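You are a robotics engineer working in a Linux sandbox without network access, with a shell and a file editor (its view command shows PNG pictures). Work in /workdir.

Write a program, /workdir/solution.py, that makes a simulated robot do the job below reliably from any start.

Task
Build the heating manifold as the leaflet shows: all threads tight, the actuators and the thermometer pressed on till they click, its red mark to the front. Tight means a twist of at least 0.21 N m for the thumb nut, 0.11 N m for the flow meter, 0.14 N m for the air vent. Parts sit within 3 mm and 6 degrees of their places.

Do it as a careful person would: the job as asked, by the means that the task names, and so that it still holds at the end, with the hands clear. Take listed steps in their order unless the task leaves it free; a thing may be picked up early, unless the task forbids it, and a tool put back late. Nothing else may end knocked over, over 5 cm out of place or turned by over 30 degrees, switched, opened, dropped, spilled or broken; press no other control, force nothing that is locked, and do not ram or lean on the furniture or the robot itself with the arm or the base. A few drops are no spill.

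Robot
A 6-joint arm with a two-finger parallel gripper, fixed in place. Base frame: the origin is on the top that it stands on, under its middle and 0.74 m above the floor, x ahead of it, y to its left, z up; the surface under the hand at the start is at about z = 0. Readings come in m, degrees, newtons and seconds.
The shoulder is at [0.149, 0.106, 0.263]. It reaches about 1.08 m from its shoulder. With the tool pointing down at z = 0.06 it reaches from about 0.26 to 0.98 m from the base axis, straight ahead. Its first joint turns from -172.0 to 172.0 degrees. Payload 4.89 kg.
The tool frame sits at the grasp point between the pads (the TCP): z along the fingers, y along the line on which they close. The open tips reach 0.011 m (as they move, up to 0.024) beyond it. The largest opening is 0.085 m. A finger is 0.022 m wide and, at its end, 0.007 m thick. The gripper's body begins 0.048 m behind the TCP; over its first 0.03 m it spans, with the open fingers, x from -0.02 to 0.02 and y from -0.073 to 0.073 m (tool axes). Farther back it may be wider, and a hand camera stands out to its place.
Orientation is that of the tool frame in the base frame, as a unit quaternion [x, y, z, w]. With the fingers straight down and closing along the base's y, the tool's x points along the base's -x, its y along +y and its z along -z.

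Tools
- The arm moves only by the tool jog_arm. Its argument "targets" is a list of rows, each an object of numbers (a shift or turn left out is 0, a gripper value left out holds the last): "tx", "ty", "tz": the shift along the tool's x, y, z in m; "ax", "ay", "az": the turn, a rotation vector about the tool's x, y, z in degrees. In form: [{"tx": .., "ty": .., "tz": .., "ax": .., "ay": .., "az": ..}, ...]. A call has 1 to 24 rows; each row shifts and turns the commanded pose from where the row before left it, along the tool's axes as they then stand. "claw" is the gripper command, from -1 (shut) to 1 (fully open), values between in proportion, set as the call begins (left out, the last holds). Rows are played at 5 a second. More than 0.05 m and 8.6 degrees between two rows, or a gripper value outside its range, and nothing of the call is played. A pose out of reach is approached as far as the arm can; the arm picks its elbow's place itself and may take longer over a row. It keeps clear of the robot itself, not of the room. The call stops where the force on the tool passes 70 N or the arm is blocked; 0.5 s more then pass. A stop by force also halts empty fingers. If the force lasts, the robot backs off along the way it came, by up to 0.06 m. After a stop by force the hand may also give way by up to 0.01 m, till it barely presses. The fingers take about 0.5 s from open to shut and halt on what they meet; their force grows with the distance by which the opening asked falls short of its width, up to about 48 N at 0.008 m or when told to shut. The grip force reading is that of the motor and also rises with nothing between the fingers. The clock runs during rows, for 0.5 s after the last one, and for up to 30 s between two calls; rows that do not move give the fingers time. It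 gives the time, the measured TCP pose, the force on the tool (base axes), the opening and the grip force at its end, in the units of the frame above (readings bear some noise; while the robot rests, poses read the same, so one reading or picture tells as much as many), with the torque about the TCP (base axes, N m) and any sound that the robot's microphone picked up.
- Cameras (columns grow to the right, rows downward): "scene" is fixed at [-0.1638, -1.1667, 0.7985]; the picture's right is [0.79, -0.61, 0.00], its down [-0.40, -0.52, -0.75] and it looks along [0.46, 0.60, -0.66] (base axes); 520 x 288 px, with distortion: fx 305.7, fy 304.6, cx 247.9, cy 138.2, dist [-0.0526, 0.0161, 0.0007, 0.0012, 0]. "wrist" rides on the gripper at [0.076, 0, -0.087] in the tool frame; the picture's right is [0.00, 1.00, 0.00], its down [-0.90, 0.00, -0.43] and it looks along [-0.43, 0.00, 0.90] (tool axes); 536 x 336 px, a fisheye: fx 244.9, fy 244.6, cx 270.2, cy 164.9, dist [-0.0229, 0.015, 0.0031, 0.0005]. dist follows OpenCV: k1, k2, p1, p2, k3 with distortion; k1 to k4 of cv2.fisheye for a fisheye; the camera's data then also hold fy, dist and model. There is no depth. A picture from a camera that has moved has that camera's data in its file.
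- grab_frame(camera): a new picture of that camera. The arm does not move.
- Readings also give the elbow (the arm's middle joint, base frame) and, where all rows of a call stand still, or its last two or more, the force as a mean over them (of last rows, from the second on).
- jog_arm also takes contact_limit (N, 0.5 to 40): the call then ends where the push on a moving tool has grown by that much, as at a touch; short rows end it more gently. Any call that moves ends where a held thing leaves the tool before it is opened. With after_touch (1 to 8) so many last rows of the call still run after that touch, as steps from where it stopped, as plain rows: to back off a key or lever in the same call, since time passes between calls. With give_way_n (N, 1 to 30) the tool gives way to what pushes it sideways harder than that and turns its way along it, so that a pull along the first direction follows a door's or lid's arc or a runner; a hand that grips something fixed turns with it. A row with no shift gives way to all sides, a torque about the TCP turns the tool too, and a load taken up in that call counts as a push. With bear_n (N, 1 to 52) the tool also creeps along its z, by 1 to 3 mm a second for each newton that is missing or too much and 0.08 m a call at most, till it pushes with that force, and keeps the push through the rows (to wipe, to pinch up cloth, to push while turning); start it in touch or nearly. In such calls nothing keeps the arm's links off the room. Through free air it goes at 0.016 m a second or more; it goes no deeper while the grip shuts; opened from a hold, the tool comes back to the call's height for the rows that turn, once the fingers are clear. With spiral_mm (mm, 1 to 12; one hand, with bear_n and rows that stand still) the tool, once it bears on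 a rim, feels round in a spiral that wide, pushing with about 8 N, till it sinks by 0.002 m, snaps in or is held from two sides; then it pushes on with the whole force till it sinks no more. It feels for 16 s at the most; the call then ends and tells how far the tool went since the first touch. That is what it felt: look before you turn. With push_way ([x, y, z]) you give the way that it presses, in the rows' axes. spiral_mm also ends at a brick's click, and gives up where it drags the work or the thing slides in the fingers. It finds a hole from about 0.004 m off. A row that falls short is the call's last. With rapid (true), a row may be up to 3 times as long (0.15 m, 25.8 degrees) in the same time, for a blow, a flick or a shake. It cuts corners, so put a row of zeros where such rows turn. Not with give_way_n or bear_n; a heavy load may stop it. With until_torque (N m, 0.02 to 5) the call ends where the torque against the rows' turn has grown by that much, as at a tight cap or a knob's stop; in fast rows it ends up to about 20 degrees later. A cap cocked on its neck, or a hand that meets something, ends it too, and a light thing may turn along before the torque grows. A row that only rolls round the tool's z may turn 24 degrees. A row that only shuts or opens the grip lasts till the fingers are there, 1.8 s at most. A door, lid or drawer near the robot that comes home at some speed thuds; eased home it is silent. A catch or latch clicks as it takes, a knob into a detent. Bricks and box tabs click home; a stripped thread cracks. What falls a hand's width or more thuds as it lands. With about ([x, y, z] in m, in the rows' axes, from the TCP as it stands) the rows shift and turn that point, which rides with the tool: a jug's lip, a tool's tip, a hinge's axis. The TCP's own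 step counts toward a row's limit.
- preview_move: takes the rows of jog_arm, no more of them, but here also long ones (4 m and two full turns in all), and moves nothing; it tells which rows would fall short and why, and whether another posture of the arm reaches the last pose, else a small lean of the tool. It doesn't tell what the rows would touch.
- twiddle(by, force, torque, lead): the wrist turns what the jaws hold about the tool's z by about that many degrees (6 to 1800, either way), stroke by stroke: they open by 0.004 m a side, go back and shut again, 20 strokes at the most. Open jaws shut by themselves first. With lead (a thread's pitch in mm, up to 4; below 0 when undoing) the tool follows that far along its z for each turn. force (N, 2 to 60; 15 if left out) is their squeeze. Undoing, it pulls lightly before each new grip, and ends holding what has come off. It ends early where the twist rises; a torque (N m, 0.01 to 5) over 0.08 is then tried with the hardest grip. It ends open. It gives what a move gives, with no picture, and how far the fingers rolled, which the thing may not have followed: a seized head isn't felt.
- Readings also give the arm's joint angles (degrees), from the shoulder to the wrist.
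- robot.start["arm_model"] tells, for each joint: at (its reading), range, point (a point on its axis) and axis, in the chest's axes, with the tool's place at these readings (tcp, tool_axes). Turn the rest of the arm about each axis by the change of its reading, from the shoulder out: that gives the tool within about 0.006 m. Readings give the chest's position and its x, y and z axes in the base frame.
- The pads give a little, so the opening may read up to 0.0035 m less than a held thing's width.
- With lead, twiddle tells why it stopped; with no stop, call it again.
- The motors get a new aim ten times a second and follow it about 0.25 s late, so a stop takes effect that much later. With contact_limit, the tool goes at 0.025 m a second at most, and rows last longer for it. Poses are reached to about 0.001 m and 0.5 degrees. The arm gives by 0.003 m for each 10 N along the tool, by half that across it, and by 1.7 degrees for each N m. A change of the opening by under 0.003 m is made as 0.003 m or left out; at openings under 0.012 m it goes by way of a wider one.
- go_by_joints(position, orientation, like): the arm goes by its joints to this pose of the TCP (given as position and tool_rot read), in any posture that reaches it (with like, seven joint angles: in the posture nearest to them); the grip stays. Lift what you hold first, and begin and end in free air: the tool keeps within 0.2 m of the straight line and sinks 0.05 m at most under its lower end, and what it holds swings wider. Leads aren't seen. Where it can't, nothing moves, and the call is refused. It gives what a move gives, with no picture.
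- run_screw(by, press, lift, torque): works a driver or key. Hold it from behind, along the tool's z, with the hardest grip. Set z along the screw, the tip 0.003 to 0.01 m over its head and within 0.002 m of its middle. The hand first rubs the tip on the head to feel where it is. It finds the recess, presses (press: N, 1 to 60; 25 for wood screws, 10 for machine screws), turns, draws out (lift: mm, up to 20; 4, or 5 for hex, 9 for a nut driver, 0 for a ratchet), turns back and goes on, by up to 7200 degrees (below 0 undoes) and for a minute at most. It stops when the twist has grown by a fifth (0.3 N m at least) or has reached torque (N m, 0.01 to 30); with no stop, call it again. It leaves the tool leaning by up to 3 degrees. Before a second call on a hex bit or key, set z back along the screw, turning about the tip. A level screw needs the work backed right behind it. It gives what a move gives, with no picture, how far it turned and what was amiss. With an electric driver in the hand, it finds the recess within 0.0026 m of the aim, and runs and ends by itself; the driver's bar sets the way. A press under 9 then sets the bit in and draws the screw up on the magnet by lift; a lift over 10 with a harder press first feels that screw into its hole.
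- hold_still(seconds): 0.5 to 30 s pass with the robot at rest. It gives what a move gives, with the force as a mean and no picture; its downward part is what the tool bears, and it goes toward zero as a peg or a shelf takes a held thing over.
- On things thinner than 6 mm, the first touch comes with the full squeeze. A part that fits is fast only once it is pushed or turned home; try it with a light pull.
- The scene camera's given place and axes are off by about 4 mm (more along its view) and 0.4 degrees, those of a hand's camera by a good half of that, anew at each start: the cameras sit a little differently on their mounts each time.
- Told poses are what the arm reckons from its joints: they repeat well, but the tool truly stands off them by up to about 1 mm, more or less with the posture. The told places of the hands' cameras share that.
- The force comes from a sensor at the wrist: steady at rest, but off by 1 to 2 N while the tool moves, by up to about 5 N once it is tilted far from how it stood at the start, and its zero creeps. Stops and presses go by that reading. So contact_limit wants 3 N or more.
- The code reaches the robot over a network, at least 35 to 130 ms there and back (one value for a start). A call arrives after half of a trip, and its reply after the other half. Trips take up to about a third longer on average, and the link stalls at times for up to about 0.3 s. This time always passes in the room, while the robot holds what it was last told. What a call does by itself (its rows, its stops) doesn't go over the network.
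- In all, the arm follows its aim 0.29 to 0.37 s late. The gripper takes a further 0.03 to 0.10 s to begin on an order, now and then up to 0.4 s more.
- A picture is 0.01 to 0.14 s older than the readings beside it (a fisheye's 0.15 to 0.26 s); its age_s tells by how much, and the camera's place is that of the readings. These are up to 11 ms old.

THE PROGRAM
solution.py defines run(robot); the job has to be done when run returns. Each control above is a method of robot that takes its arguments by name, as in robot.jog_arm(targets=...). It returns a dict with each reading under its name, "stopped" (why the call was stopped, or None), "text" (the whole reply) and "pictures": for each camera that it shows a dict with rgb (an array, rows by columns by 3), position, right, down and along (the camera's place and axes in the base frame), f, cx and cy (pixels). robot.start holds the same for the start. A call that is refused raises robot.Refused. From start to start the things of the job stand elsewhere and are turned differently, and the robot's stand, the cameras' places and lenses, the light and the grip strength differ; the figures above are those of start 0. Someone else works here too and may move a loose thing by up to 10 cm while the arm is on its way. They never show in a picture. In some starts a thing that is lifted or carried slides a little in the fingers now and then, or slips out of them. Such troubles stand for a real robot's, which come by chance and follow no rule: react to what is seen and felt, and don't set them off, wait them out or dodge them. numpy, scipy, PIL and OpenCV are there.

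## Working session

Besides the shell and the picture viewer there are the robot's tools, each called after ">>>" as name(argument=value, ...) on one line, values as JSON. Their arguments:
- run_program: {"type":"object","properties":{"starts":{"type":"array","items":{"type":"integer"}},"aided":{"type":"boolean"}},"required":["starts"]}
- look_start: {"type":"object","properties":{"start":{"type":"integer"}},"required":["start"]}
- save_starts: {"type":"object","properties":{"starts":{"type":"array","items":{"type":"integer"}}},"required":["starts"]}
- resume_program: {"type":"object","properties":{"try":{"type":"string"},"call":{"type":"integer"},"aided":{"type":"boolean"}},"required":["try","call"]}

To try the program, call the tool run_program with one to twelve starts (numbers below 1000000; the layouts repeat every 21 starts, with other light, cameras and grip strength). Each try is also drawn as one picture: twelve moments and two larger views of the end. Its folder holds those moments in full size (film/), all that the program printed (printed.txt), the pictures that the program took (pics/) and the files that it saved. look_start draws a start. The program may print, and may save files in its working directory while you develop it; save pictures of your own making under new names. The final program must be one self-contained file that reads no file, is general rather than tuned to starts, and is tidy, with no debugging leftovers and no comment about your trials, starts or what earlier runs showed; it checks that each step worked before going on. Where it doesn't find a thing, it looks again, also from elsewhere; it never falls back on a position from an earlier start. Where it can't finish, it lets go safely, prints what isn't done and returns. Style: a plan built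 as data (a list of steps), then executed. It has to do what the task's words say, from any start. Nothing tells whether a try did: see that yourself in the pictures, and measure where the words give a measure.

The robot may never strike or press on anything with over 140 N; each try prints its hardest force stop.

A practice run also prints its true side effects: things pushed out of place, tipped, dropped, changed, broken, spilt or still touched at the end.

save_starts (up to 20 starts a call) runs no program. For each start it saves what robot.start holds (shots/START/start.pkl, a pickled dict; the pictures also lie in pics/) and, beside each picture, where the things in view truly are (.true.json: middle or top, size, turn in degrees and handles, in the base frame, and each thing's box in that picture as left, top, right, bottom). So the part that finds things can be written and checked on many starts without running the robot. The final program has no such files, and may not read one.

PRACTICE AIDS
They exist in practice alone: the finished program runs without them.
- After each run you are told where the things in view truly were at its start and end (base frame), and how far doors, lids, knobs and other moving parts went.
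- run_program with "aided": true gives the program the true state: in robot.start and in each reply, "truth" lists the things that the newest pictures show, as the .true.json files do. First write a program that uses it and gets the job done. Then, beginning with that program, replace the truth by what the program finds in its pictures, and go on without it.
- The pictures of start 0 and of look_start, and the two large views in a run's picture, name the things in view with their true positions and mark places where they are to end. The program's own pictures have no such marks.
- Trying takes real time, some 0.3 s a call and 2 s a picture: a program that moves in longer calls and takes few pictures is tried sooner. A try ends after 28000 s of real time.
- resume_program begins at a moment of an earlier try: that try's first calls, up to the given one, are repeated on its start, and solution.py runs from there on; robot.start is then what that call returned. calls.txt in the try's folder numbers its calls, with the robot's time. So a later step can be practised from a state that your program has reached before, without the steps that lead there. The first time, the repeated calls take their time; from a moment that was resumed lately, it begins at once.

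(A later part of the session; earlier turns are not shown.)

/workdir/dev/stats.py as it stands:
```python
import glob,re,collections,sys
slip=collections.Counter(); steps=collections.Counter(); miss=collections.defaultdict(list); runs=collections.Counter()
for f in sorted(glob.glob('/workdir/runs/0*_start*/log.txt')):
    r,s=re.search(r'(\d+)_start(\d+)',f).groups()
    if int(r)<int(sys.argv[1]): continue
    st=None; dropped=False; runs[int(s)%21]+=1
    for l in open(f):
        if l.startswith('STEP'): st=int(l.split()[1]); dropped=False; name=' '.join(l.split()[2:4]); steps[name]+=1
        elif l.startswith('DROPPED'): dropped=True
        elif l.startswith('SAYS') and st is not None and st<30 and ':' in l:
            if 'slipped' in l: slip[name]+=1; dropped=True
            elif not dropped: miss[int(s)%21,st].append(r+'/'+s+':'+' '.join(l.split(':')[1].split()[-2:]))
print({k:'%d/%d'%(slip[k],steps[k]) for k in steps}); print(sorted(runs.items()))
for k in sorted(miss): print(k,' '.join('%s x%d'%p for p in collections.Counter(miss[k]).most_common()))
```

>>> run_program(starts=[94,95,96,97,98,99,100,101,108,109,110,130], aided=false)

```text
start 94: the program ran to its end; ended at 1577 s after 562 calls; force stops 0; side effects: none; picture: runs/032_start94/film.png
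truly, at the start (base frame, m): flow bar middle [0.318, -0.275, 0.052], turned 0.0 degrees; return bar middle [0.318, -0.195, 0.051], turned 0.0 degrees; clamp strap middle [0.237, -0.115, 0.019], turned -90.0 degrees; clamp strap middle [0.456, -0.076, 0.01], turned -107.0 degrees; lock ring middle [0.106, -0.646, 0.011], turned -92.0 degrees; adapter ring middle [0.002, -0.864, 0.006], turned -14.0 degrees; lock ring middle [0.115, -0.711, 0.011], turned -48.0 degrees; adapter ring middle [0.32, -0.847, 0.018], turned -90.0 degrees; lock ring middle [0.31, -0.762, 0.023], turned 0.0 degrees; adapter ring middle [0.446, -0.853, 0.018], turned -166.0 degrees; thumb nut middle [0.385, -0.798, 0.02], turned -109.0 degrees; thumb nut middle [0.448, -0.78, 0.02], turned -90.0 degrees; flow meter middle [0.2, -0.715, 0.05], turned -90.0 degrees; valve actuator middle [0.246, -0.923, 0.038], turned 90.0 degrees; flow meter middle [0.26, -0.715, 0.05], turned -90.0 degrees; valve actuator middle [0.32, -0.92, 0.038], turned -90.0 degrees
truly, at the end (base frame, m): flow bar middle [0.363, -0.507, 0.058], turned -89.0 degrees; return bar middle [0.273, -0.508, 0.056], turned -90.0 degrees; clamp strap middle [0.317, -0.403, 0.075], turned -90.0 degrees; clamp strap middle [0.32, -0.632, 0.075], turned -89.0 degrees; lock ring middle [0.364, -0.541, 0.089], turned -61.0 degrees; lock ring middle [0.363, -0.492, 0.089], turned -15.0 degrees; lock ring middle [0.364, -0.591, 0.089], turned 15.0 degrees; thumb nut middle [0.317, -0.402, 0.09], turned -19.0 degrees; thumb nut middle [0.319, -0.632, 0.09], turned 0.0 degrees; flow meter middle [0.363, -0.492, 0.111], turned 44.0 degrees; valve actuator middle [0.273, -0.493, 0.107], turned 90.0 degrees; flow meter middle [0.364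, -0.592, 0.111], turned -22.0 degrees; valve actuator middle [0.273, -0.543, 0.107], turned -90.0 degrees; flow meter middle [0.363, -0.542, 0.111], turned 31.0 degrees; valve actuator middle [0.274, -0.593, 0.107], turned -162.0 degrees; air vent middle [0.273, -0.443, 0.109], turned 28.0 degrees
[12 #344] air vent: it doesn't go in
[19 #563] cpu 91

start 95: the program ran to its end; ended at 1593 s after 628 calls; force stops 0; side effects: none; picture: runs/032_start95/film.png
truly, at the start (base frame, m): flow bar middle [0.318, -0.175, 0.052], turned 0.0 degrees; return bar middle [0.318, -0.095, 0.051], turned 0.0 degrees; clamp strap middle [0.237, -0.015, 0.019], turned -90.0 degrees; clamp strap middle [0.429, 0.006, 0.013], turned 140.0 degrees; lock ring middle [0.182, -0.391, 0.023], turned 27.0 degrees; adapter ring middle [0.144, -0.703, 0.016], turned -57.0 degrees; lock ring middle [0.106, -0.395, 0.011], turned 38.0 degrees; adapter ring middle [0.32, -0.747, 0.018], turned -90.0 degrees; lock ring middle [0.319, -0.68, 0.023], turned -90.0 degrees; adapter ring middle [0.432, -0.754, 0.018], turned -102.0 degrees; thumb nut middle [0.446, -0.701, 0.02], turned -6.0 degrees; thumb nut middle [0.499, -0.72, 0.013], turned -144.0 degrees; flow meter middle [0.2, -0.615, 0.05], turned -90.0 degrees; valve actuator middle [0.218, -0.81, 0.038], turned 6.0 degrees; flow meter middle [0.26, -0.615, 0.05], turned -90.0 degrees; valve actuator middle [0.32, -0.82, 0.038], turned -90.0 degrees
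truly, at the end (base frame, m): flow bar middle [0.364, -0.41, 0.058], turned -90.0 degrees; return bar middle [0.274, -0.41, 0.056], turned -90.0 degrees; clamp strap middle [0.318, -0.304, 0.075], turned -90.0 degrees; clamp strap middle [0.32, -0.534, 0.075], turned 90.0 degrees; lock ring middle [0.365, -0.444, 0.089], turned 42.0 degrees; lock ring middle [0.364, -0.394, 0.089], turned 89.0 degrees; lock ring middle [0.365, -0.494, 0.089], turned -75.0 degrees; thumb nut middle [0.319, -0.304, 0.09], turned 72.0 degrees; thumb nut middle [0.32, -0.534, 0.09], turned -20.0 degrees; flow meter middle [0.364, -0.495, 0.111], turned 48.0 degrees; valve actuator middle [0.274, -0.394, 0.107], turned 22.0 degrees; flow meter middle [0.364, -0.445, 0.111], turned 34.0 degrees; valve actuator middle [0.275, -0.444, 0.107], turned -74.0 degrees; flow meter middle [0.364, -0.395, 0.111], turned 34.0 degrees; valve actuator middle [0.275, -0.494, 0.107], turned -75.0 degrees; air vent middle [0.274, -0.344, 0.109], turned -59.0 degrees
[12 #379] air vent: it slipped in the fingers
[12 #380] air vent: it slipped out of the fingers
[19 #629] cpu 112

start 96: the program ran to its end; ended at 1627 s after 614 calls; force stops 0; side effects: none; picture: runs/032_start96/film.png
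truly, at the start (base frame, m): flow bar middle [0.318, -0.175, 0.052], turned 0.0 degrees; return bar middle [0.318, -0.095, 0.051], turned 0.0 degrees; clamp strap middle [0.237, -0.015, 0.019], turned -90.0 degrees; clamp strap middle [0.442, 0.024, 0.013], turned -139.0 degrees; lock ring middle [0.101, -0.619, 0.011], turned -158.0 degrees; adapter ring middle [0.142, -0.797, 0.015], turned -132.0 degrees; lock ring middle [0.11, -0.469, 0.011], turned -109.0 degrees; adapter ring middle [0.32, -0.747, 0.018], turned -90.0 degrees; lock ring middle [0.301, -0.693, 0.023], turned -80.0 degrees; adapter ring middle [0.475, -0.819, 0.018], turned 44.0 degrees; thumb nut middle [0.386, -0.68, 0.02], turned -90.0 degrees; thumb nut middle [0.406, -0.761, 0.02], turned 154.0 degrees; flow meter middle [0.2, -0.615, 0.05], turned -90.0 degrees; valve actuator middle [0.23, -0.82, 0.038], turned -90.0 degrees; flow meter middle [0.26, -0.615, 0.05], turned -90.0 degrees; valve actuator middle [0.32, -0.82, 0.038], turned -90.0 degrees
truly, at the end (base frame, m): flow bar middle [0.364, -0.41, 0.058], turned -90.0 degrees; return bar middle [0.273, -0.41, 0.056], turned -90.0 degrees; clamp strap middle [0.319, -0.535, 0.075], turned -90.0 degrees; clamp strap middle [0.318, -0.305, 0.075], turned 90.0 degrees; lock ring middle [0.364, -0.394, 0.089], turned -128.0 degrees; lock ring middle [0.364, -0.444, 0.089], turned -79.0 degrees; lock ring middle [0.364, -0.494, 0.089], turned -66.0 degrees; thumb nut middle [0.319, -0.535, 0.09], turned 21.0 degrees; thumb nut middle [0.319, -0.305, 0.09], turned -126.0 degrees; flow meter middle [0.364, -0.445, 0.111], turned 47.0 degrees; valve actuator middle [0.273, -0.395, 0.107], turned -75.0 degrees; flow meter middle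 [0.363, -0.495, 0.111], turned 33.0 degrees; valve actuator middle [0.273, -0.445, 0.107], turned -75.0 degrees; flow meter middle [0.364, -0.395, 0.111], turned 47.0 degrees; valve actuator middle [0.273, -0.495, 0.107], turned -75.0 degrees; air vent middle [0.273, -0.345, 0.109], turned 33.0 degrees
[19 #615] cpu 205

start 97: the program ran to its end; ended at 1521 s after 572 calls; force stops 0; side effects: none; picture: runs/032_start97/film.png
truly, at the start (base frame, m): flow bar middle [0.318, -0.275, 0.052], turned 0.0 degrees; return bar middle [0.318, -0.195, 0.051], turned 0.0 degrees; clamp strap middle [0.099, -0.357, 0.013], turned -114.0 degrees; clamp strap middle [0.286, -0.064, 0.013], turned -78.0 degrees; lock ring middle [0.134, -0.698, 0.011], turned -141.0 degrees; adapter ring middle [0.176, -0.573, 0.018], turned 126.0 degrees; lock ring middle [0.166, -0.447, 0.023], turned 123.0 degrees; adapter ring middle [0.483, -0.851, 0.018], turned -79.0 degrees; lock ring middle [0.409, -0.846, 0.023], turned -179.0 degrees; adapter ring middle [0.302, -0.853, 0.018], turned -49.0 degrees; thumb nut middle [0.386, -0.78, 0.02], turned -90.0 degrees; thumb nut middle [0.474, -0.772, 0.02], turned 15.0 degrees; flow meter middle [0.2, -0.715, 0.05], turned -90.0 degrees; valve actuator middle [0.226, -0.93, 0.038], turned -30.0 degrees; flow meter middle [0.26, -0.715, 0.05], turned -90.0 degrees; valve actuator middle [0.32, -0.92, 0.038], turned -90.0 degrees
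truly, at the end (base frame, m): flow bar middle [0.365, -0.511, 0.058], turned -90.0 degrees; return bar middle [0.275, -0.51, 0.056], turned -90.0 degrees; clamp strap middle [0.319, -0.634, 0.075], turned -90.0 degrees; clamp strap middle [0.32, -0.405, 0.075], turned -90.0 degrees; lock ring middle [0.364, -0.595, 0.089], turned -63.0 degrees; lock ring middle [0.365, -0.494, 0.089], turned 137.0 degrees; lock ring middle [0.364, -0.546, 0.089], turned -74.0 degrees; thumb nut middle [0.32, -0.635, 0.09], turned -3.0 degrees; thumb nut middle [0.32, -0.405, 0.09], turned 85.0 degrees; flow meter middle [0.365, -0.495, 0.111], turned 45.0 degrees; valve actuator middle [0.274, -0.594, 0.107], turned -30.0 degrees; flow meter middle [0.364, -0.595, 0.111], turned 30.0 degrees; valve actuator middle [0.275, -0.544, 0.107], turned -90.0 degrees; flow meter middle [0.365, -0.545, 0.111], turned 32.0 degrees; valve actuator middle [0.275, -0.494, 0.107], turned -97.0 degrees; air vent middle [0.275, -0.444, 0.109], turned 32.0 degrees
[19 #573] cpu 85

start 98: the program ran to its end; ended at 1703 s after 680 calls; force stops 0; side effects: none; picture: runs/032_start98/film.png
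truly, at the start (base frame, m): flow bar middle [0.318, -0.275, 0.052], turned 0.0 degrees; return bar middle [0.318, -0.195, 0.051], turned 0.0 degrees; clamp strap middle [0.277, -0.084, 0.013], turned -164.0 degrees; clamp strap middle [0.403, -0.115, 0.019], turned -90.0 degrees; lock ring middle [0.123, -0.725, 0.015], turned -89.0 degrees; adapter ring middle [0.164, -0.837, 0.018], turned -78.0 degrees; lock ring middle [0.105, -0.817, 0.011], turned 27.0 degrees; adapter ring middle [0.305, -0.844, 0.018], turned -32.0 degrees; lock ring middle [0.389, -0.768, 0.023], turned 2.0 degrees; adapter ring middle [0.41, -0.847, 0.018], turned -90.0 degrees; thumb nut middle [0.488, -0.887, 0.02], turned 155.0 degrees; thumb nut middle [0.448, -0.78, 0.02], turned -90.0 degrees; flow meter middle [0.2, -0.715, 0.05], turned -90.0 degrees; valve actuator middle [0.222, -0.931, 0.038], turned -8.0 degrees; flow meter middle [0.26, -0.715, 0.05], turned -90.0 degrees; valve actuator middle [0.32, -0.92, 0.038], turned -90.0 degrees
truly, at the end (base frame, m): flow bar middle [0.365, -0.51, 0.058], turned -90.0 degrees; return bar middle [0.275, -0.51, 0.056], turned -90.0 degrees; clamp strap middle [0.321, -0.634, 0.075], turned 90.0 degrees; clamp strap middle [0.32, -0.405, 0.075], turned -90.0 degrees; lock ring middle [0.365, -0.594, 0.089], turned -90.0 degrees; lock ring middle [0.365, -0.494, 0.089], turned 57.0 degrees; lock ring middle [0.366, -0.544, 0.089], turned 2.0 degrees; thumb nut middle [0.32, -0.404, 0.09], turned -8.0 degrees; thumb nut middle [0.32, -0.634, 0.09], turned 21.0 degrees; flow meter middle [0.365, -0.494, 0.111], turned 45.0 degrees; valve actuator middle [0.275, -0.494, 0.107], turned -7.0 degrees; flow meter middle [0.365, -0.594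, 0.111], turned 15.0 degrees; valve actuator middle [0.275, -0.544, 0.107], turned -90.0 degrees; flow meter middle [0.365, -0.544, 0.111], turned 32.0 degrees; valve actuator middle [0.275, -0.594, 0.107], turned 168.0 degrees; air vent middle [0.275, -0.444, 0.109], turned 30.0 degrees
[3 #109] clamp strap: the fingers missed it
[3 #129] clamp strap: it isn't where it was
[14 #468] adapter ring: it slipped out of the fingers
[19 #681] cpu 114

start 99: the program ran to its end; ended at 1781 s after 732 calls; force stops 0; side effects: none; picture: runs/032_start99/film.png
truly, at the start (base frame, m): flow bar middle [0.318, -0.275, 0.052], turned 0.0 degrees; return bar middle [0.318, -0.195, 0.051], turned 0.0 degrees; clamp strap middle [0.245, -0.069, 0.013], turned 14.0 degrees; clamp strap middle [0.435, -0.068, 0.013], turned -129.0 degrees; lock ring middle [0.097, -0.526, 0.011], turned -53.0 degrees; adapter ring middle [0.168, -0.54, 0.018], turned -161.0 degrees; lock ring middle [0.126, -0.689, 0.015], turned 87.0 degrees; adapter ring middle [0.391, -0.853, 0.018], turned -174.0 degrees; lock ring middle [0.319, -0.78, 0.023], turned -90.0 degrees; adapter ring middle [0.473, -0.884, 0.018], turned 175.0 degrees; thumb nut middle [0.477, -0.823, 0.02], turned 92.0 degrees; thumb nut middle [0.432, -0.775, 0.02], turned -76.0 degrees; flow meter middle [0.2, -0.715, 0.05], turned -90.0 degrees; valve actuator middle [0.23, -0.92, 0.038], turned -90.0 degrees; flow meter middle [0.26, -0.715, 0.05], turned -90.0 degrees; valve actuator middle [0.32, -0.92, 0.038], turned -90.0 degrees
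truly, at the end (base frame, m): flow bar middle [0.366, -0.508, 0.058], turned -89.0 degrees; return bar middle [0.276, -0.509, 0.056], turned -89.0 degrees; clamp strap middle [0.323, -0.633, 0.075], turned 88.0 degrees; clamp strap middle [0.32, -0.403, 0.075], turned -89.0 degrees; lock ring middle [0.097, -0.526, 0.011], turned -53.0 degrees; adapter ring middle [0.168, -0.54, 0.018], turned -161.0 degrees; lock ring middle [0.126, -0.689, 0.015], turned 87.0 degrees; adapter ring middle [0.391, -0.853, 0.018], turned -174.0 degrees; lock ring middle [0.319, -0.78, 0.023], turned -90.0 degrees; adapter ring middle [0.473, -0.884, 0.018], turned 175.0 degrees; thumb nut middle [0.32, -0.402, 0.09], turned -88.0 degrees; thumb nut middle [0.323, -0.632, 0.09], turned 39.0 degrees; valve actuator middle [0.23, -0.92, 0.038], turned -90.0 degrees; flow meter middle [0.366, -0.492, 0.111], turned -44.0 degrees; valve actuator middle [0.32, -0.92, 0.038], turned -90.0 degrees; flow meter middle [0.366, -0.542, 0.111], turned 28.0 degrees
[6 #244] flow meter: it doesn't come tight
[7 #298] flow meter: it doesn't go in
[8 #329] flow meter: there is none that the hand can get at
[8 #335] flow meter: there is none that the hand can get at
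[8 #401] flow meter: it is nowhere to be seen
[8 #434] flow meter: it is nowhere to be seen
[8 #500] flow meter: it is nowhere to be seen
[8 #533] flow meter: it is nowhere to be seen
[8 #599] flow meter: it is nowhere to be seen
[8 #632] flow meter: it is nowhere to be seen
[8 #698] flow meter: it is nowhere to be seen
[8 #731] flow meter: it is nowhere to be seen
[8 #731] Stopped: the flow meter could not be fitted. Not fitted: flow meter, lock ring, lock ring, lock ring, air vent, thermometer, adapter ring, adapter ring, adapter ring, valve actuator, valve actuator, valve actuator
[8 #733] cpu 437

start 100: the program ran to its end; ended at 1568 s after 600 calls; force stops 1, the hardest at 70 N; side effects: none; picture: runs/032_start100/film.png
truly, at the start (base frame, m): flow bar middle [0.318, -0.275, 0.052], turned 0.0 degrees; return bar middle [0.318, -0.195, 0.051], turned 0.0 degrees; clamp strap middle [0.254, -0.331, 0.019], turned 97.0 degrees; clamp strap middle [0.394, -0.086, 0.013], turned 167.0 degrees; lock ring middle [0.113, -0.803, 0.011], turned -87.0 degrees; adapter ring middle [0.093, -0.624, 0.006], turned 178.0 degrees; lock ring middle [0.164, -0.789, 0.023], turned -19.0 degrees; adapter ring middle [0.321, -0.769, 0.018], turned 166.0 degrees; lock ring middle [0.487, -0.836, 0.023], turned 41.0 degrees; adapter ring middle [0.392, -0.832, 0.018], turned 10.0 degrees; thumb nut middle [0.386, -0.78, 0.02], turned -90.0 degrees; thumb nut middle [0.448, -0.78, 0.02], turned -90.0 degrees; flow meter middle [0.2, -0.715, 0.05], turned -90.0 degrees; valve actuator middle [0.23, -0.92, 0.038], turned -90.0 degrees; flow meter middle [0.26, -0.715, 0.05], turned -90.0 degrees; valve actuator middle [0.31, -0.905, 0.038],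 turned 60.0 degrees
truly, at the end (base frame, m): flow bar middle [0.365, -0.51, 0.058], turned -90.0 degrees; return bar middle [0.274, -0.51, 0.056], turned -90.0 degrees; clamp strap middle [0.319, -0.405, 0.075], turned 90.0 degrees; clamp strap middle [0.319, -0.635, 0.075], turned 90.0 degrees; lock ring middle [0.365, -0.594, 0.089], turned -56.0 degrees; lock ring middle [0.365, -0.544, 0.089], turned -4.0 degrees; lock ring middle [0.364, -0.494, 0.089], turned 41.0 degrees; thumb nut middle [0.32, -0.634, 0.09], turned 5.0 degrees; thumb nut middle [0.319, -0.404, 0.09], turned -2.0 degrees; flow meter middle [0.365, -0.494, 0.111], turned 46.0 degrees; valve actuator middle [0.274, -0.545, 0.107], turned -90.0 degrees; flow meter middle [0.364, -0.594, 0.111], turned 30.0 degrees; valve actuator middle [0.274, -0.595, 0.107], turned 60.0 degrees; flow meter middle [0.364, -0.544, 0.111], turned 31.0 degrees; valve actuator middle [0.274, -0.495, 0.107], turned -51.0 degrees; air vent middle [0.274, -0.445, 0.109], turned 31.0 degrees
[15 #436] adapter ring: the fingers missed it
[15 #455] adapter ring: it isn't where it was
[19 #601] cpu 104

start 101: the program ran to its end; ended at 1797 s after 704 calls; force stops 0; side effects: none; picture: runs/032_start101/film.png
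truly, at the start (base frame, m): flow bar middle [0.317, -0.275, 0.052], turned 0.0 degrees; return bar middle [0.317, -0.195, 0.051], turned 0.0 degrees; clamp strap middle [0.237, -0.115, 0.019], turned -90.0 degrees; clamp strap middle [0.46, -0.069, 0.013], turned 121.0 degrees; lock ring middle [0.104, -0.539, 0.011], turned -104.0 degrees; adapter ring middle [0.132, -0.764, 0.012], turned -60.0 degrees; lock ring middle [0.121, -0.621, 0.011], turned 130.0 degrees; adapter ring middle [0.294, -0.84, 0.018], turned -65.0 degrees; lock ring middle [0.519, -0.784, 0.015], turned -96.0 degrees; adapter ring middle [0.41, -0.847, 0.018], turned -90.0 degrees; thumb nut middle [0.355, -0.868, 0.02], turned -169.0 degrees; thumb nut middle [0.479, -0.897, 0.02], turned 27.0 degrees; flow meter middle [0.2, -0.715, 0.05], turned -90.0 degrees; valve actuator middle [0.23, -0.92, 0.038], turned -90.0 degrees; flow meter middle [0.26, -0.715, 0.05], turned -90.0 degrees; valve actuator middle [0.307, -0.937, 0.038], turned 135.0 degrees
truly, at the end (base frame, m): flow bar middle [0.364, -0.509, 0.058], turned -90.0 degrees; return bar middle [0.274, -0.51, 0.056], turned -90.0 degrees; clamp strap middle [0.319, -0.405, 0.075], turned -90.0 degrees; clamp strap middle [0.32, -0.635, 0.075], turned 90.0 degrees; lock ring middle [0.364, -0.544, 0.089], turned -74.0 degrees; lock ring middle [0.364, -0.493, 0.089], turned 160.0 degrees; lock ring middle [0.364, -0.593, 0.089], turned -92.0 degrees; thumb nut middle [0.319, -0.634, 0.09], turned 23.0 degrees; thumb nut middle [0.319, -0.404, 0.09], turned 68.0 degrees; flow meter middle [0.364, -0.494, 0.111], turned 50.0 degrees; valve actuator middle [0.274, -0.494, 0.107], turned -90.0 degrees; flow meter middle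 [0.365, -0.594, 0.111], turned 33.0 degrees; valve actuator middle [0.274, -0.594, 0.107], turned -38.0 degrees; flow meter middle [0.365, -0.544, 0.111], turned 31.0 degrees; valve actuator middle [0.274, -0.544, 0.107], turned -142.0 degrees; air vent middle [0.274, -0.444, 0.109], turned 32.0 degrees
[19 #705] cpu 144

start 108: the program ran to its end; ended at 1497 s after 566 calls; force stops 0; side effects: none; picture: runs/032_start108/film.png
truly, at the start (base frame, m): flow bar middle [0.318, -0.275, 0.052], turned 0.0 degrees; return bar middle [0.318, -0.195, 0.051], turned 0.0 degrees; clamp strap middle [0.237, -0.115, 0.019], turned -90.0 degrees; clamp strap middle [0.451, -0.098, 0.013], turned 160.0 degrees; lock ring middle [0.116, -0.558, 0.015], turned 93.0 degrees; adapter ring middle [0.063, -0.821, 0.006], turned 137.0 degrees; lock ring middle [0.125, -0.905, 0.011], turned 152.0 degrees; adapter ring middle [0.432, -0.84, 0.018], turned 145.0 degrees; lock ring middle [0.284, -0.865, 0.023], turned -14.0 degrees; adapter ring middle [0.489, -0.917, 0.018], turned -22.0 degrees; thumb nut middle [0.375, -0.764, 0.02], turned -29.0 degrees; thumb nut middle [0.315, -0.781, 0.02], turned 1.0 degrees; flow meter middle [0.2, -0.715, 0.05], turned -90.0 degrees; valve actuator middle [0.23, -0.92, 0.038], turned -90.0 degrees; flow meter middle [0.26, -0.715, 0.05], turned -90.0 degrees; valve actuator middle [0.32, -0.92, 0.038], turned -90.0 degrees
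truly, at the end (base frame, m): flow bar middle [0.365, -0.51, 0.058], turned -90.0 degrees; return bar middle [0.275, -0.511, 0.056], turned -90.0 degrees; clamp strap middle [0.319, -0.405, 0.075], turned -90.0 degrees; clamp strap middle [0.32, -0.635, 0.075], turned 90.0 degrees; lock ring middle [0.364, -0.595, 0.089], turned 120.0 degrees; lock ring middle [0.364, -0.494, 0.089], turned -178.0 degrees; lock ring middle [0.365, -0.545, 0.089], turned 1.0 degrees; thumb nut middle [0.32, -0.635, 0.09], turned 66.0 degrees; thumb nut middle [0.319, -0.405, 0.09], turned 90.0 degrees; flow meter middle [0.365, -0.495, 0.111], turned 44.0 degrees; valve actuator middle [0.275, -0.495, 0.107], turned -90.0 degrees; flow meter middle [0.365, -0.595, 0.111], turned 31.0 degrees; valve actuator middle [0.275, -0.545, 0.107], turned -90.0 degrees; flow meter middle [0.365, -0.545, 0.111], turned 31.0 degrees; valve actuator middle [0.275, -0.595, 0.107], turned 15.0 degrees; air vent middle [0.275, -0.445, 0.109], turned 32.0 degrees
[19 #567] cpu 99

start 109: the program ran to its end; ended at 501 s after 181 calls; force stops 0; side effects: none; picture: runs/032_start109/film.png
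truly, at the start (base frame, m): flow bar middle [0.318, -0.275, 0.052], turned 0.0 degrees; return bar middle [0.318, -0.195, 0.051], turned 0.0 degrees; clamp strap middle [0.237, -0.115, 0.019], turned -90.0 degrees; clamp strap middle [0.431, -0.09, 0.013], turned -130.0 degrees; lock ring middle [0.136, -0.59, 0.017], turned 144.0 degrees; adapter ring middle [0.146, -0.768, 0.017], turned 35.0 degrees; lock ring middle [0.236, -0.848, 0.023], turned -167.0 degrees; adapter ring middle [0.32, -0.847, 0.018], turned -90.0 degrees; lock ring middle [0.307, -0.773, 0.023], turned 97.0 degrees; adapter ring middle [0.448, -0.842, 0.018], turned 131.0 degrees; thumb nut middle [0.386, -0.78, 0.02], turned -90.0 degrees; thumb nut middle [0.501, -0.745, 0.013], turned -74.0 degrees; flow meter middle [0.2, -0.715, 0.05], turned -90.0 degrees; valve actuator middle [0.23, -0.92, 0.038], turned -90.0 degrees; flow meter middle [0.26, -0.715, 0.05], turned -90.0 degrees; valve actuator middle [0.309, -0.925, 0.038], turned 157.0 degrees
truly, at the end (base frame, m): flow bar middle [0.365, -0.51, 0.058], turned -90.0 degrees; return bar middle [0.275, -0.51, 0.057], turned -90.0 degrees; clamp strap middle [0.32, -0.404, 0.075], turned -90.0 degrees; clamp strap middle [0.32, -0.634, 0.076], turned -90.0 degrees; lock ring middle [0.136, -0.59, 0.017], turned 144.0 degrees; adapter ring middle [0.137, -0.768, 0.013], turned 32.0 degrees; lock ring middle [0.236, -0.848, 0.023], turned -167.0 degrees; adapter ring middle [0.32, -0.847, 0.018], turned -90.0 degrees; lock ring middle [0.307, -0.773, 0.023], turned 97.0 degrees; adapter ring middle [0.448, -0.842, 0.018], turned 131.0 degrees; thumb nut middle [0.32, -0.405, 0.09], turned 0.0 degrees; thumb nut middle [0.547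, -0.165, 0.008], turned 129.0 degrees; flow meter middle [0.2, -0.715, 0.05], turned -90.0 degrees; valve actuator middle [0.23, -0.92, 0.038], turned -90.0 degrees; flow meter middle [0.26, -0.715, 0.05], turned -90.0 degrees; valve actuator middle [0.309, -0.925, 0.038], turned 157.0 degrees
[5 #180] thumb nut: there is no clear way
[5 #180] thumb nut: there is no clear way
[5 #180] thumb nut: there is no clear way
[5 #180] thumb nut: there is no clear way
[5 #180] thumb nut: there is no clear way
[5 #180] thumb nut: there is no clear way
[5 #180] thumb nut: there is no clear way
[5 #180] thumb nut: there is no clear way
[5 #180] thumb nut: there is no clear way
[5 #180] Stopped: the thumb nut could not be fitted. Not fitted: thumb nut, flow meter, flow meter, flow meter, lock ring, lock ring, lock ring, air vent, thermometer, adapter ring, adapter ring, adapter ring, valve actuator, valve actuator, valve actuator
[5 #182] cpu 91

start 110: the program ran to its end; ended at 1720 s after 693 calls; force stops 0; side effects: none; picture: runs/032_start110/film.png
truly, at the start (base frame, m): flow bar middle [0.318, -0.225, 0.052], turned 0.0 degrees; return bar middle [0.318, -0.145, 0.051], turned 0.0 degrees; clamp strap middle [0.237, -0.065, 0.019], turned -90.0 degrees; clamp strap middle [0.442, -0.029, 0.013], turned 26.0 degrees; lock ring middle [0.107, -0.552, 0.011], turned 92.0 degrees; adapter ring middle [0.171, -0.743, 0.018], turned 145.0 degrees; lock ring middle [0.192, -0.57, 0.023], turned 13.0 degrees; adapter ring middle [0.376, -0.727, 0.018], turned 128.0 degrees; lock ring middle [0.292, -0.764, 0.023], turned 160.0 degrees; adapter ring middle [0.41, -0.797, 0.018], turned -90.0 degrees; thumb nut middle [0.504, -0.719, 0.012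], turned 111.0 degrees; flow meter middle [0.2, -0.665, 0.05], turned -90.0 degrees; valve actuator middle [0.23, -0.87, 0.038], turned -90.0 degrees; flow meter middle [0.26, -0.665, 0.05], turned -90.0 degrees; valve actuator middle [0.306, -0.882, 0.038], turned 134.0 degrees; flow meter middle [0.32, -0.665, 0.05], turned -90.0 degrees
truly, at the end (base frame, m): flow bar middle [0.366, -0.457, 0.058], turned -89.0 degrees; return bar middle [0.276, -0.459, 0.056], turned -89.0 degrees; clamp strap middle [0.32, -0.353, 0.075], turned -89.0 degrees; clamp strap middle [0.323, -0.582, 0.075], turned -90.0 degrees; lock ring middle [0.366, -0.441, 0.089], turned 123.0 degrees; lock ring middle [0.366, -0.491, 0.089], turned 76.0 degrees; lock ring middle [0.368, -0.541, 0.089], turned 175.0 degrees; thumb nut middle [0.32, -0.352, 0.09], turned -65.0 degrees; thumb nut middle [0.323, -0.582, 0.09], turned -19.0 degrees; flow meter middle [0.367, -0.492, 0.111], turned 48.0 degrees; valve actuator middle [0.276, -0.443, 0.107], turned -75.0 degrees; flow meter middle [0.368, -0.542, 0.111], turned 32.0 degrees; valve actuator middle [0.277, -0.543, 0.107], turned 132.0 degrees; flow meter middle [0.366, -0.442, 0.111], turned 39.0 degrees; valve actuator middle [0.277, -0.493, 0.107], turned -104.0 degrees; air vent middle [0.275, -0.393, 0.109], turned 34.0 degrees
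[0 #45] flow bar: it slipped out of the fingers
[5 #241] thumb nut: it slipped out of the fingers
[7 #346] flow meter: it doesn't go in
[19 #694] cpu 152

start 130: the program ran to its end; ended at 1700 s after 667 calls; force stops 0; side effects: none; picture: runs/032_start130/film.png
truly, at the start (base frame, m): flow bar middle [0.318, -0.275, 0.052], turned 0.0 degrees; return bar middle [0.318, -0.195, 0.051], turned 0.0 degrees; clamp strap middle [0.237, -0.115, 0.019], turned -90.0 degrees; clamp strap middle [0.431, -0.09, 0.013], turned -130.0 degrees; lock ring middle [0.136, -0.59, 0.017], turned 144.0 degrees; adapter ring middle [0.146, -0.768, 0.017], turned 35.0 degrees; lock ring middle [0.236, -0.848, 0.023], turned -167.0 degrees; adapter ring middle [0.32, -0.847, 0.018], turned -90.0 degrees; lock ring middle [0.307, -0.773, 0.023], turned 97.0 degrees; adapter ring middle [0.448, -0.842, 0.018], turned 131.0 degrees; thumb nut middle [0.386, -0.78, 0.02], turned -90.0 degrees; thumb nut middle [0.501, -0.745, 0.013], turned -74.0 degrees; flow meter middle [0.2, -0.715, 0.05], turned -90.0 degrees; valve actuator middle [0.23, -0.92, 0.038], turned -90.0 degrees; flow meter middle [0.26, -0.715, 0.05], turned -90.0 degrees; valve actuator middle [0.309, -0.925, 0.038], turned 157.0 degrees
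truly, at the end (base frame, m): flow bar middle [0.363, -0.508, 0.058], turned -90.0 degrees; return bar middle [0.273, -0.508, 0.056], turned -90.0 degrees; clamp strap middle [0.317, -0.403, 0.075], turned -90.0 degrees; clamp strap middle [0.318, -0.632, 0.075], turned -89.0 degrees; lock ring middle [0.363, -0.593, 0.089], turned 89.0 degrees; lock ring middle [0.363, -0.542, 0.089], turned -151.0 degrees; lock ring middle [0.364, -0.492, 0.089], turned 112.0 degrees; thumb nut middle [0.317, -0.402, 0.09], turned -2.0 degrees; thumb nut middle [0.318, -0.632, 0.09], turned 171.0 degrees; flow meter middle [0.363, -0.542, 0.111], turned 47.0 degrees; valve actuator middle [0.272, -0.493, 0.107], turned -90.0 degrees; flow meter middle [0.364, -0.592, 0.111], turned 31.0 degrees; valve actuator middle [0.273, -0.543, 0.107], turned 157.0 degrees; flow meter middle [0.363, -0.492, 0.111], turned 31.0 degrees; valve actuator middle [0.273, -0.593, 0.107], turned -65.0 degrees; air vent middle [0.272, -0.443, 0.109], turned 30.0 degrees
[5 #188] thumb nut: the fingers missed it
[5 #199] thumb nut: it had to be pushed out of a tight place
[7 #302] flow meter: it doesn't go in
[19 #668] cpu 132
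```

```bash
cd /workdir; export OMP_NUM_THREADS=1 OPENBLAS_NUM_THREADS=1; python dev/stats.py 32 2>&1 | tail -40; cat dev/st.sh; dev/st.sh 032_start99 6 220 80
```

```text
{'flow bar': '1/12', 'return bar': '0/12', 'clamp strap': '0/24', 'thumb nut': '1/24', 'flow meter': '0/33', 'lock ring': '0/30', 'air vent': '2/10', 'thermometer cpu': '0/10', 'adapter ring': '1/30', 'valve actuator': '0/30'}
[(3, 1), (4, 2), (5, 1), (10, 1), (11, 1), (12, 1), (13, 1), (14, 1), (15, 1), (16, 1), (17, 1)]
(4, 5) 032/109:clear way x9 032/109:Not fitted x1 032/130:missed it x1 032/130:tight place x1
(4, 7) 032/130:go in x1
(5, 7) 032/110:go in x1
(10, 12) 032/94:go in x1
(14, 3) 032/98:missed it x1 032/98:it was x1
(15, 6) 032/99:come tight x1
(15, 7) 032/99:go in x1
(15, 8) 032/99:be seen x8 032/99:get at x2 032/99:Not fitted x1
(16, 15) 032/100:missed it x1 032/100:it was x1
#!/bin/sh
# st.sh run step [width] [lines]: events of one step
awk -v s=$2 '/^STEP/{on=($2==s)} on' /workdir/runs/$1/log.txt | awk '/^ #/{n=$1; if ($2=="look") l=$3; if ($2 " " $3 ~ /claw|twiddle|press|feel_round/ || $0 ~ /passed its limit|leant/ && $0 !~ /recover>claw|let_go>claw/) print; next} {print (/refresh|search|sits/ ? " v" l : "") $0}' | sed 's/>follow//; s/\.0\([],]\)/\1/g; s/-0\([],]\)/0\1/g; s/, /,/g; s/the commanded pose is now the measured one//; s/  */ /g; s/^SAYS [a-z ]*:/!!/; s/refresh [a-z ]*/r /; s/fetch>//; s/hardest press of base,trunk or arm so far: [0-9]* N//' | cut -c1-${3:-130} | head -${4:-45}
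STEP 6 flow meter cpu 74
 v41 r 0.63 [-124,-199,49] no truth
 #223 t714 take>claw [-123.4,-199.7,66.7] r60 l0 F [-1,0,0] w21.1/43 
 took lean 0 cost 0 in hand [-0.3,0,47.7]
 hold [-7.9,1.2,49] lean 0.2 no truth
 host True [44.62,-0.23,41.2] 90.32 no truth
 hold [-8,1.2,48.7] lean 0.1 no truth
 host True [44.76,-0.13,41.2] 90.34 no truth
 #234 t736 insert>feel_round>press [32.7,26.2,127.3] r-58 l0 F [-1,1,7] w20.7/44 the tool went since the first touch: [-0.0044,0.0009,-0.008] ; stopped in row 5: it sank and bears again,or is held from two sides; 
 #235 t737 screw>let_go>claw [32.7,26.2,127.3] r-58 l0 F [-1,0,0] w29.6/0 
 #241 t747 screw>twiddle [44.6,25,128.7] r-60 l0 F [-1,0,0] w0.0/35 fingers rolled: 0.0 ; strokes: 0 ; stopped: the jaws are shut,and hold nothing
 #242 t748 screw>claw [44.6,25,128.7] r-60 l0 F [-1,0,0] w31.8/0 
!! it doesn't come tight
 newcomer [[-5,76,16]]
 bare
 v46 search 3 missing [] flow m 0.79 [-59,-195,49] t0 | flow m 0.70 [1,-195,49] t0 | flow m 0.77 [1,70,28] t92
 v47 r 0.77 [-60,-194,49] no truth
 #262 t784 take>claw [-59.9,-194.1,67.3] r-25 l0 F [-1,0,0] w20.7/43 
 took lean 0 cost 0 in hand [-0.3,0,48.3]
 hold [-1.3,1.2,49.1] lean 0.2 no truth
 host True [44.31,0,41.2] 89.90 no truth
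 #269 t801 insert>feel_round>press [43.1,24.7,133.8] r-57 l1 F [-1,1,7] w20.7/44 the tool went since the first touch: [-0.0003,0.0001,0] ; stopped in row 5: it sank and bears again,or is held from two sides; 
 #270 t853 screw>twiddle [44.7,24.7,128.4] r123 l1 F [-1,0,-1] w31.4/0 fingers rolled: 900.0 ; strokes: 6
 #271 t877 screw>twiddle [45.3,24.5,127.7] r85 l1 F [-1,0,-1] w31.4/0 fingers rolled: 171.0 ; strokes: 3 ; stopped: the twist at the wrist rose to the torque asked for
 #272 t878 screw>claw [45.3,24.5,127.7] r85 l1 F [-1,0,-1] w31.4/0 
 confirm 0.62 no truth 
```

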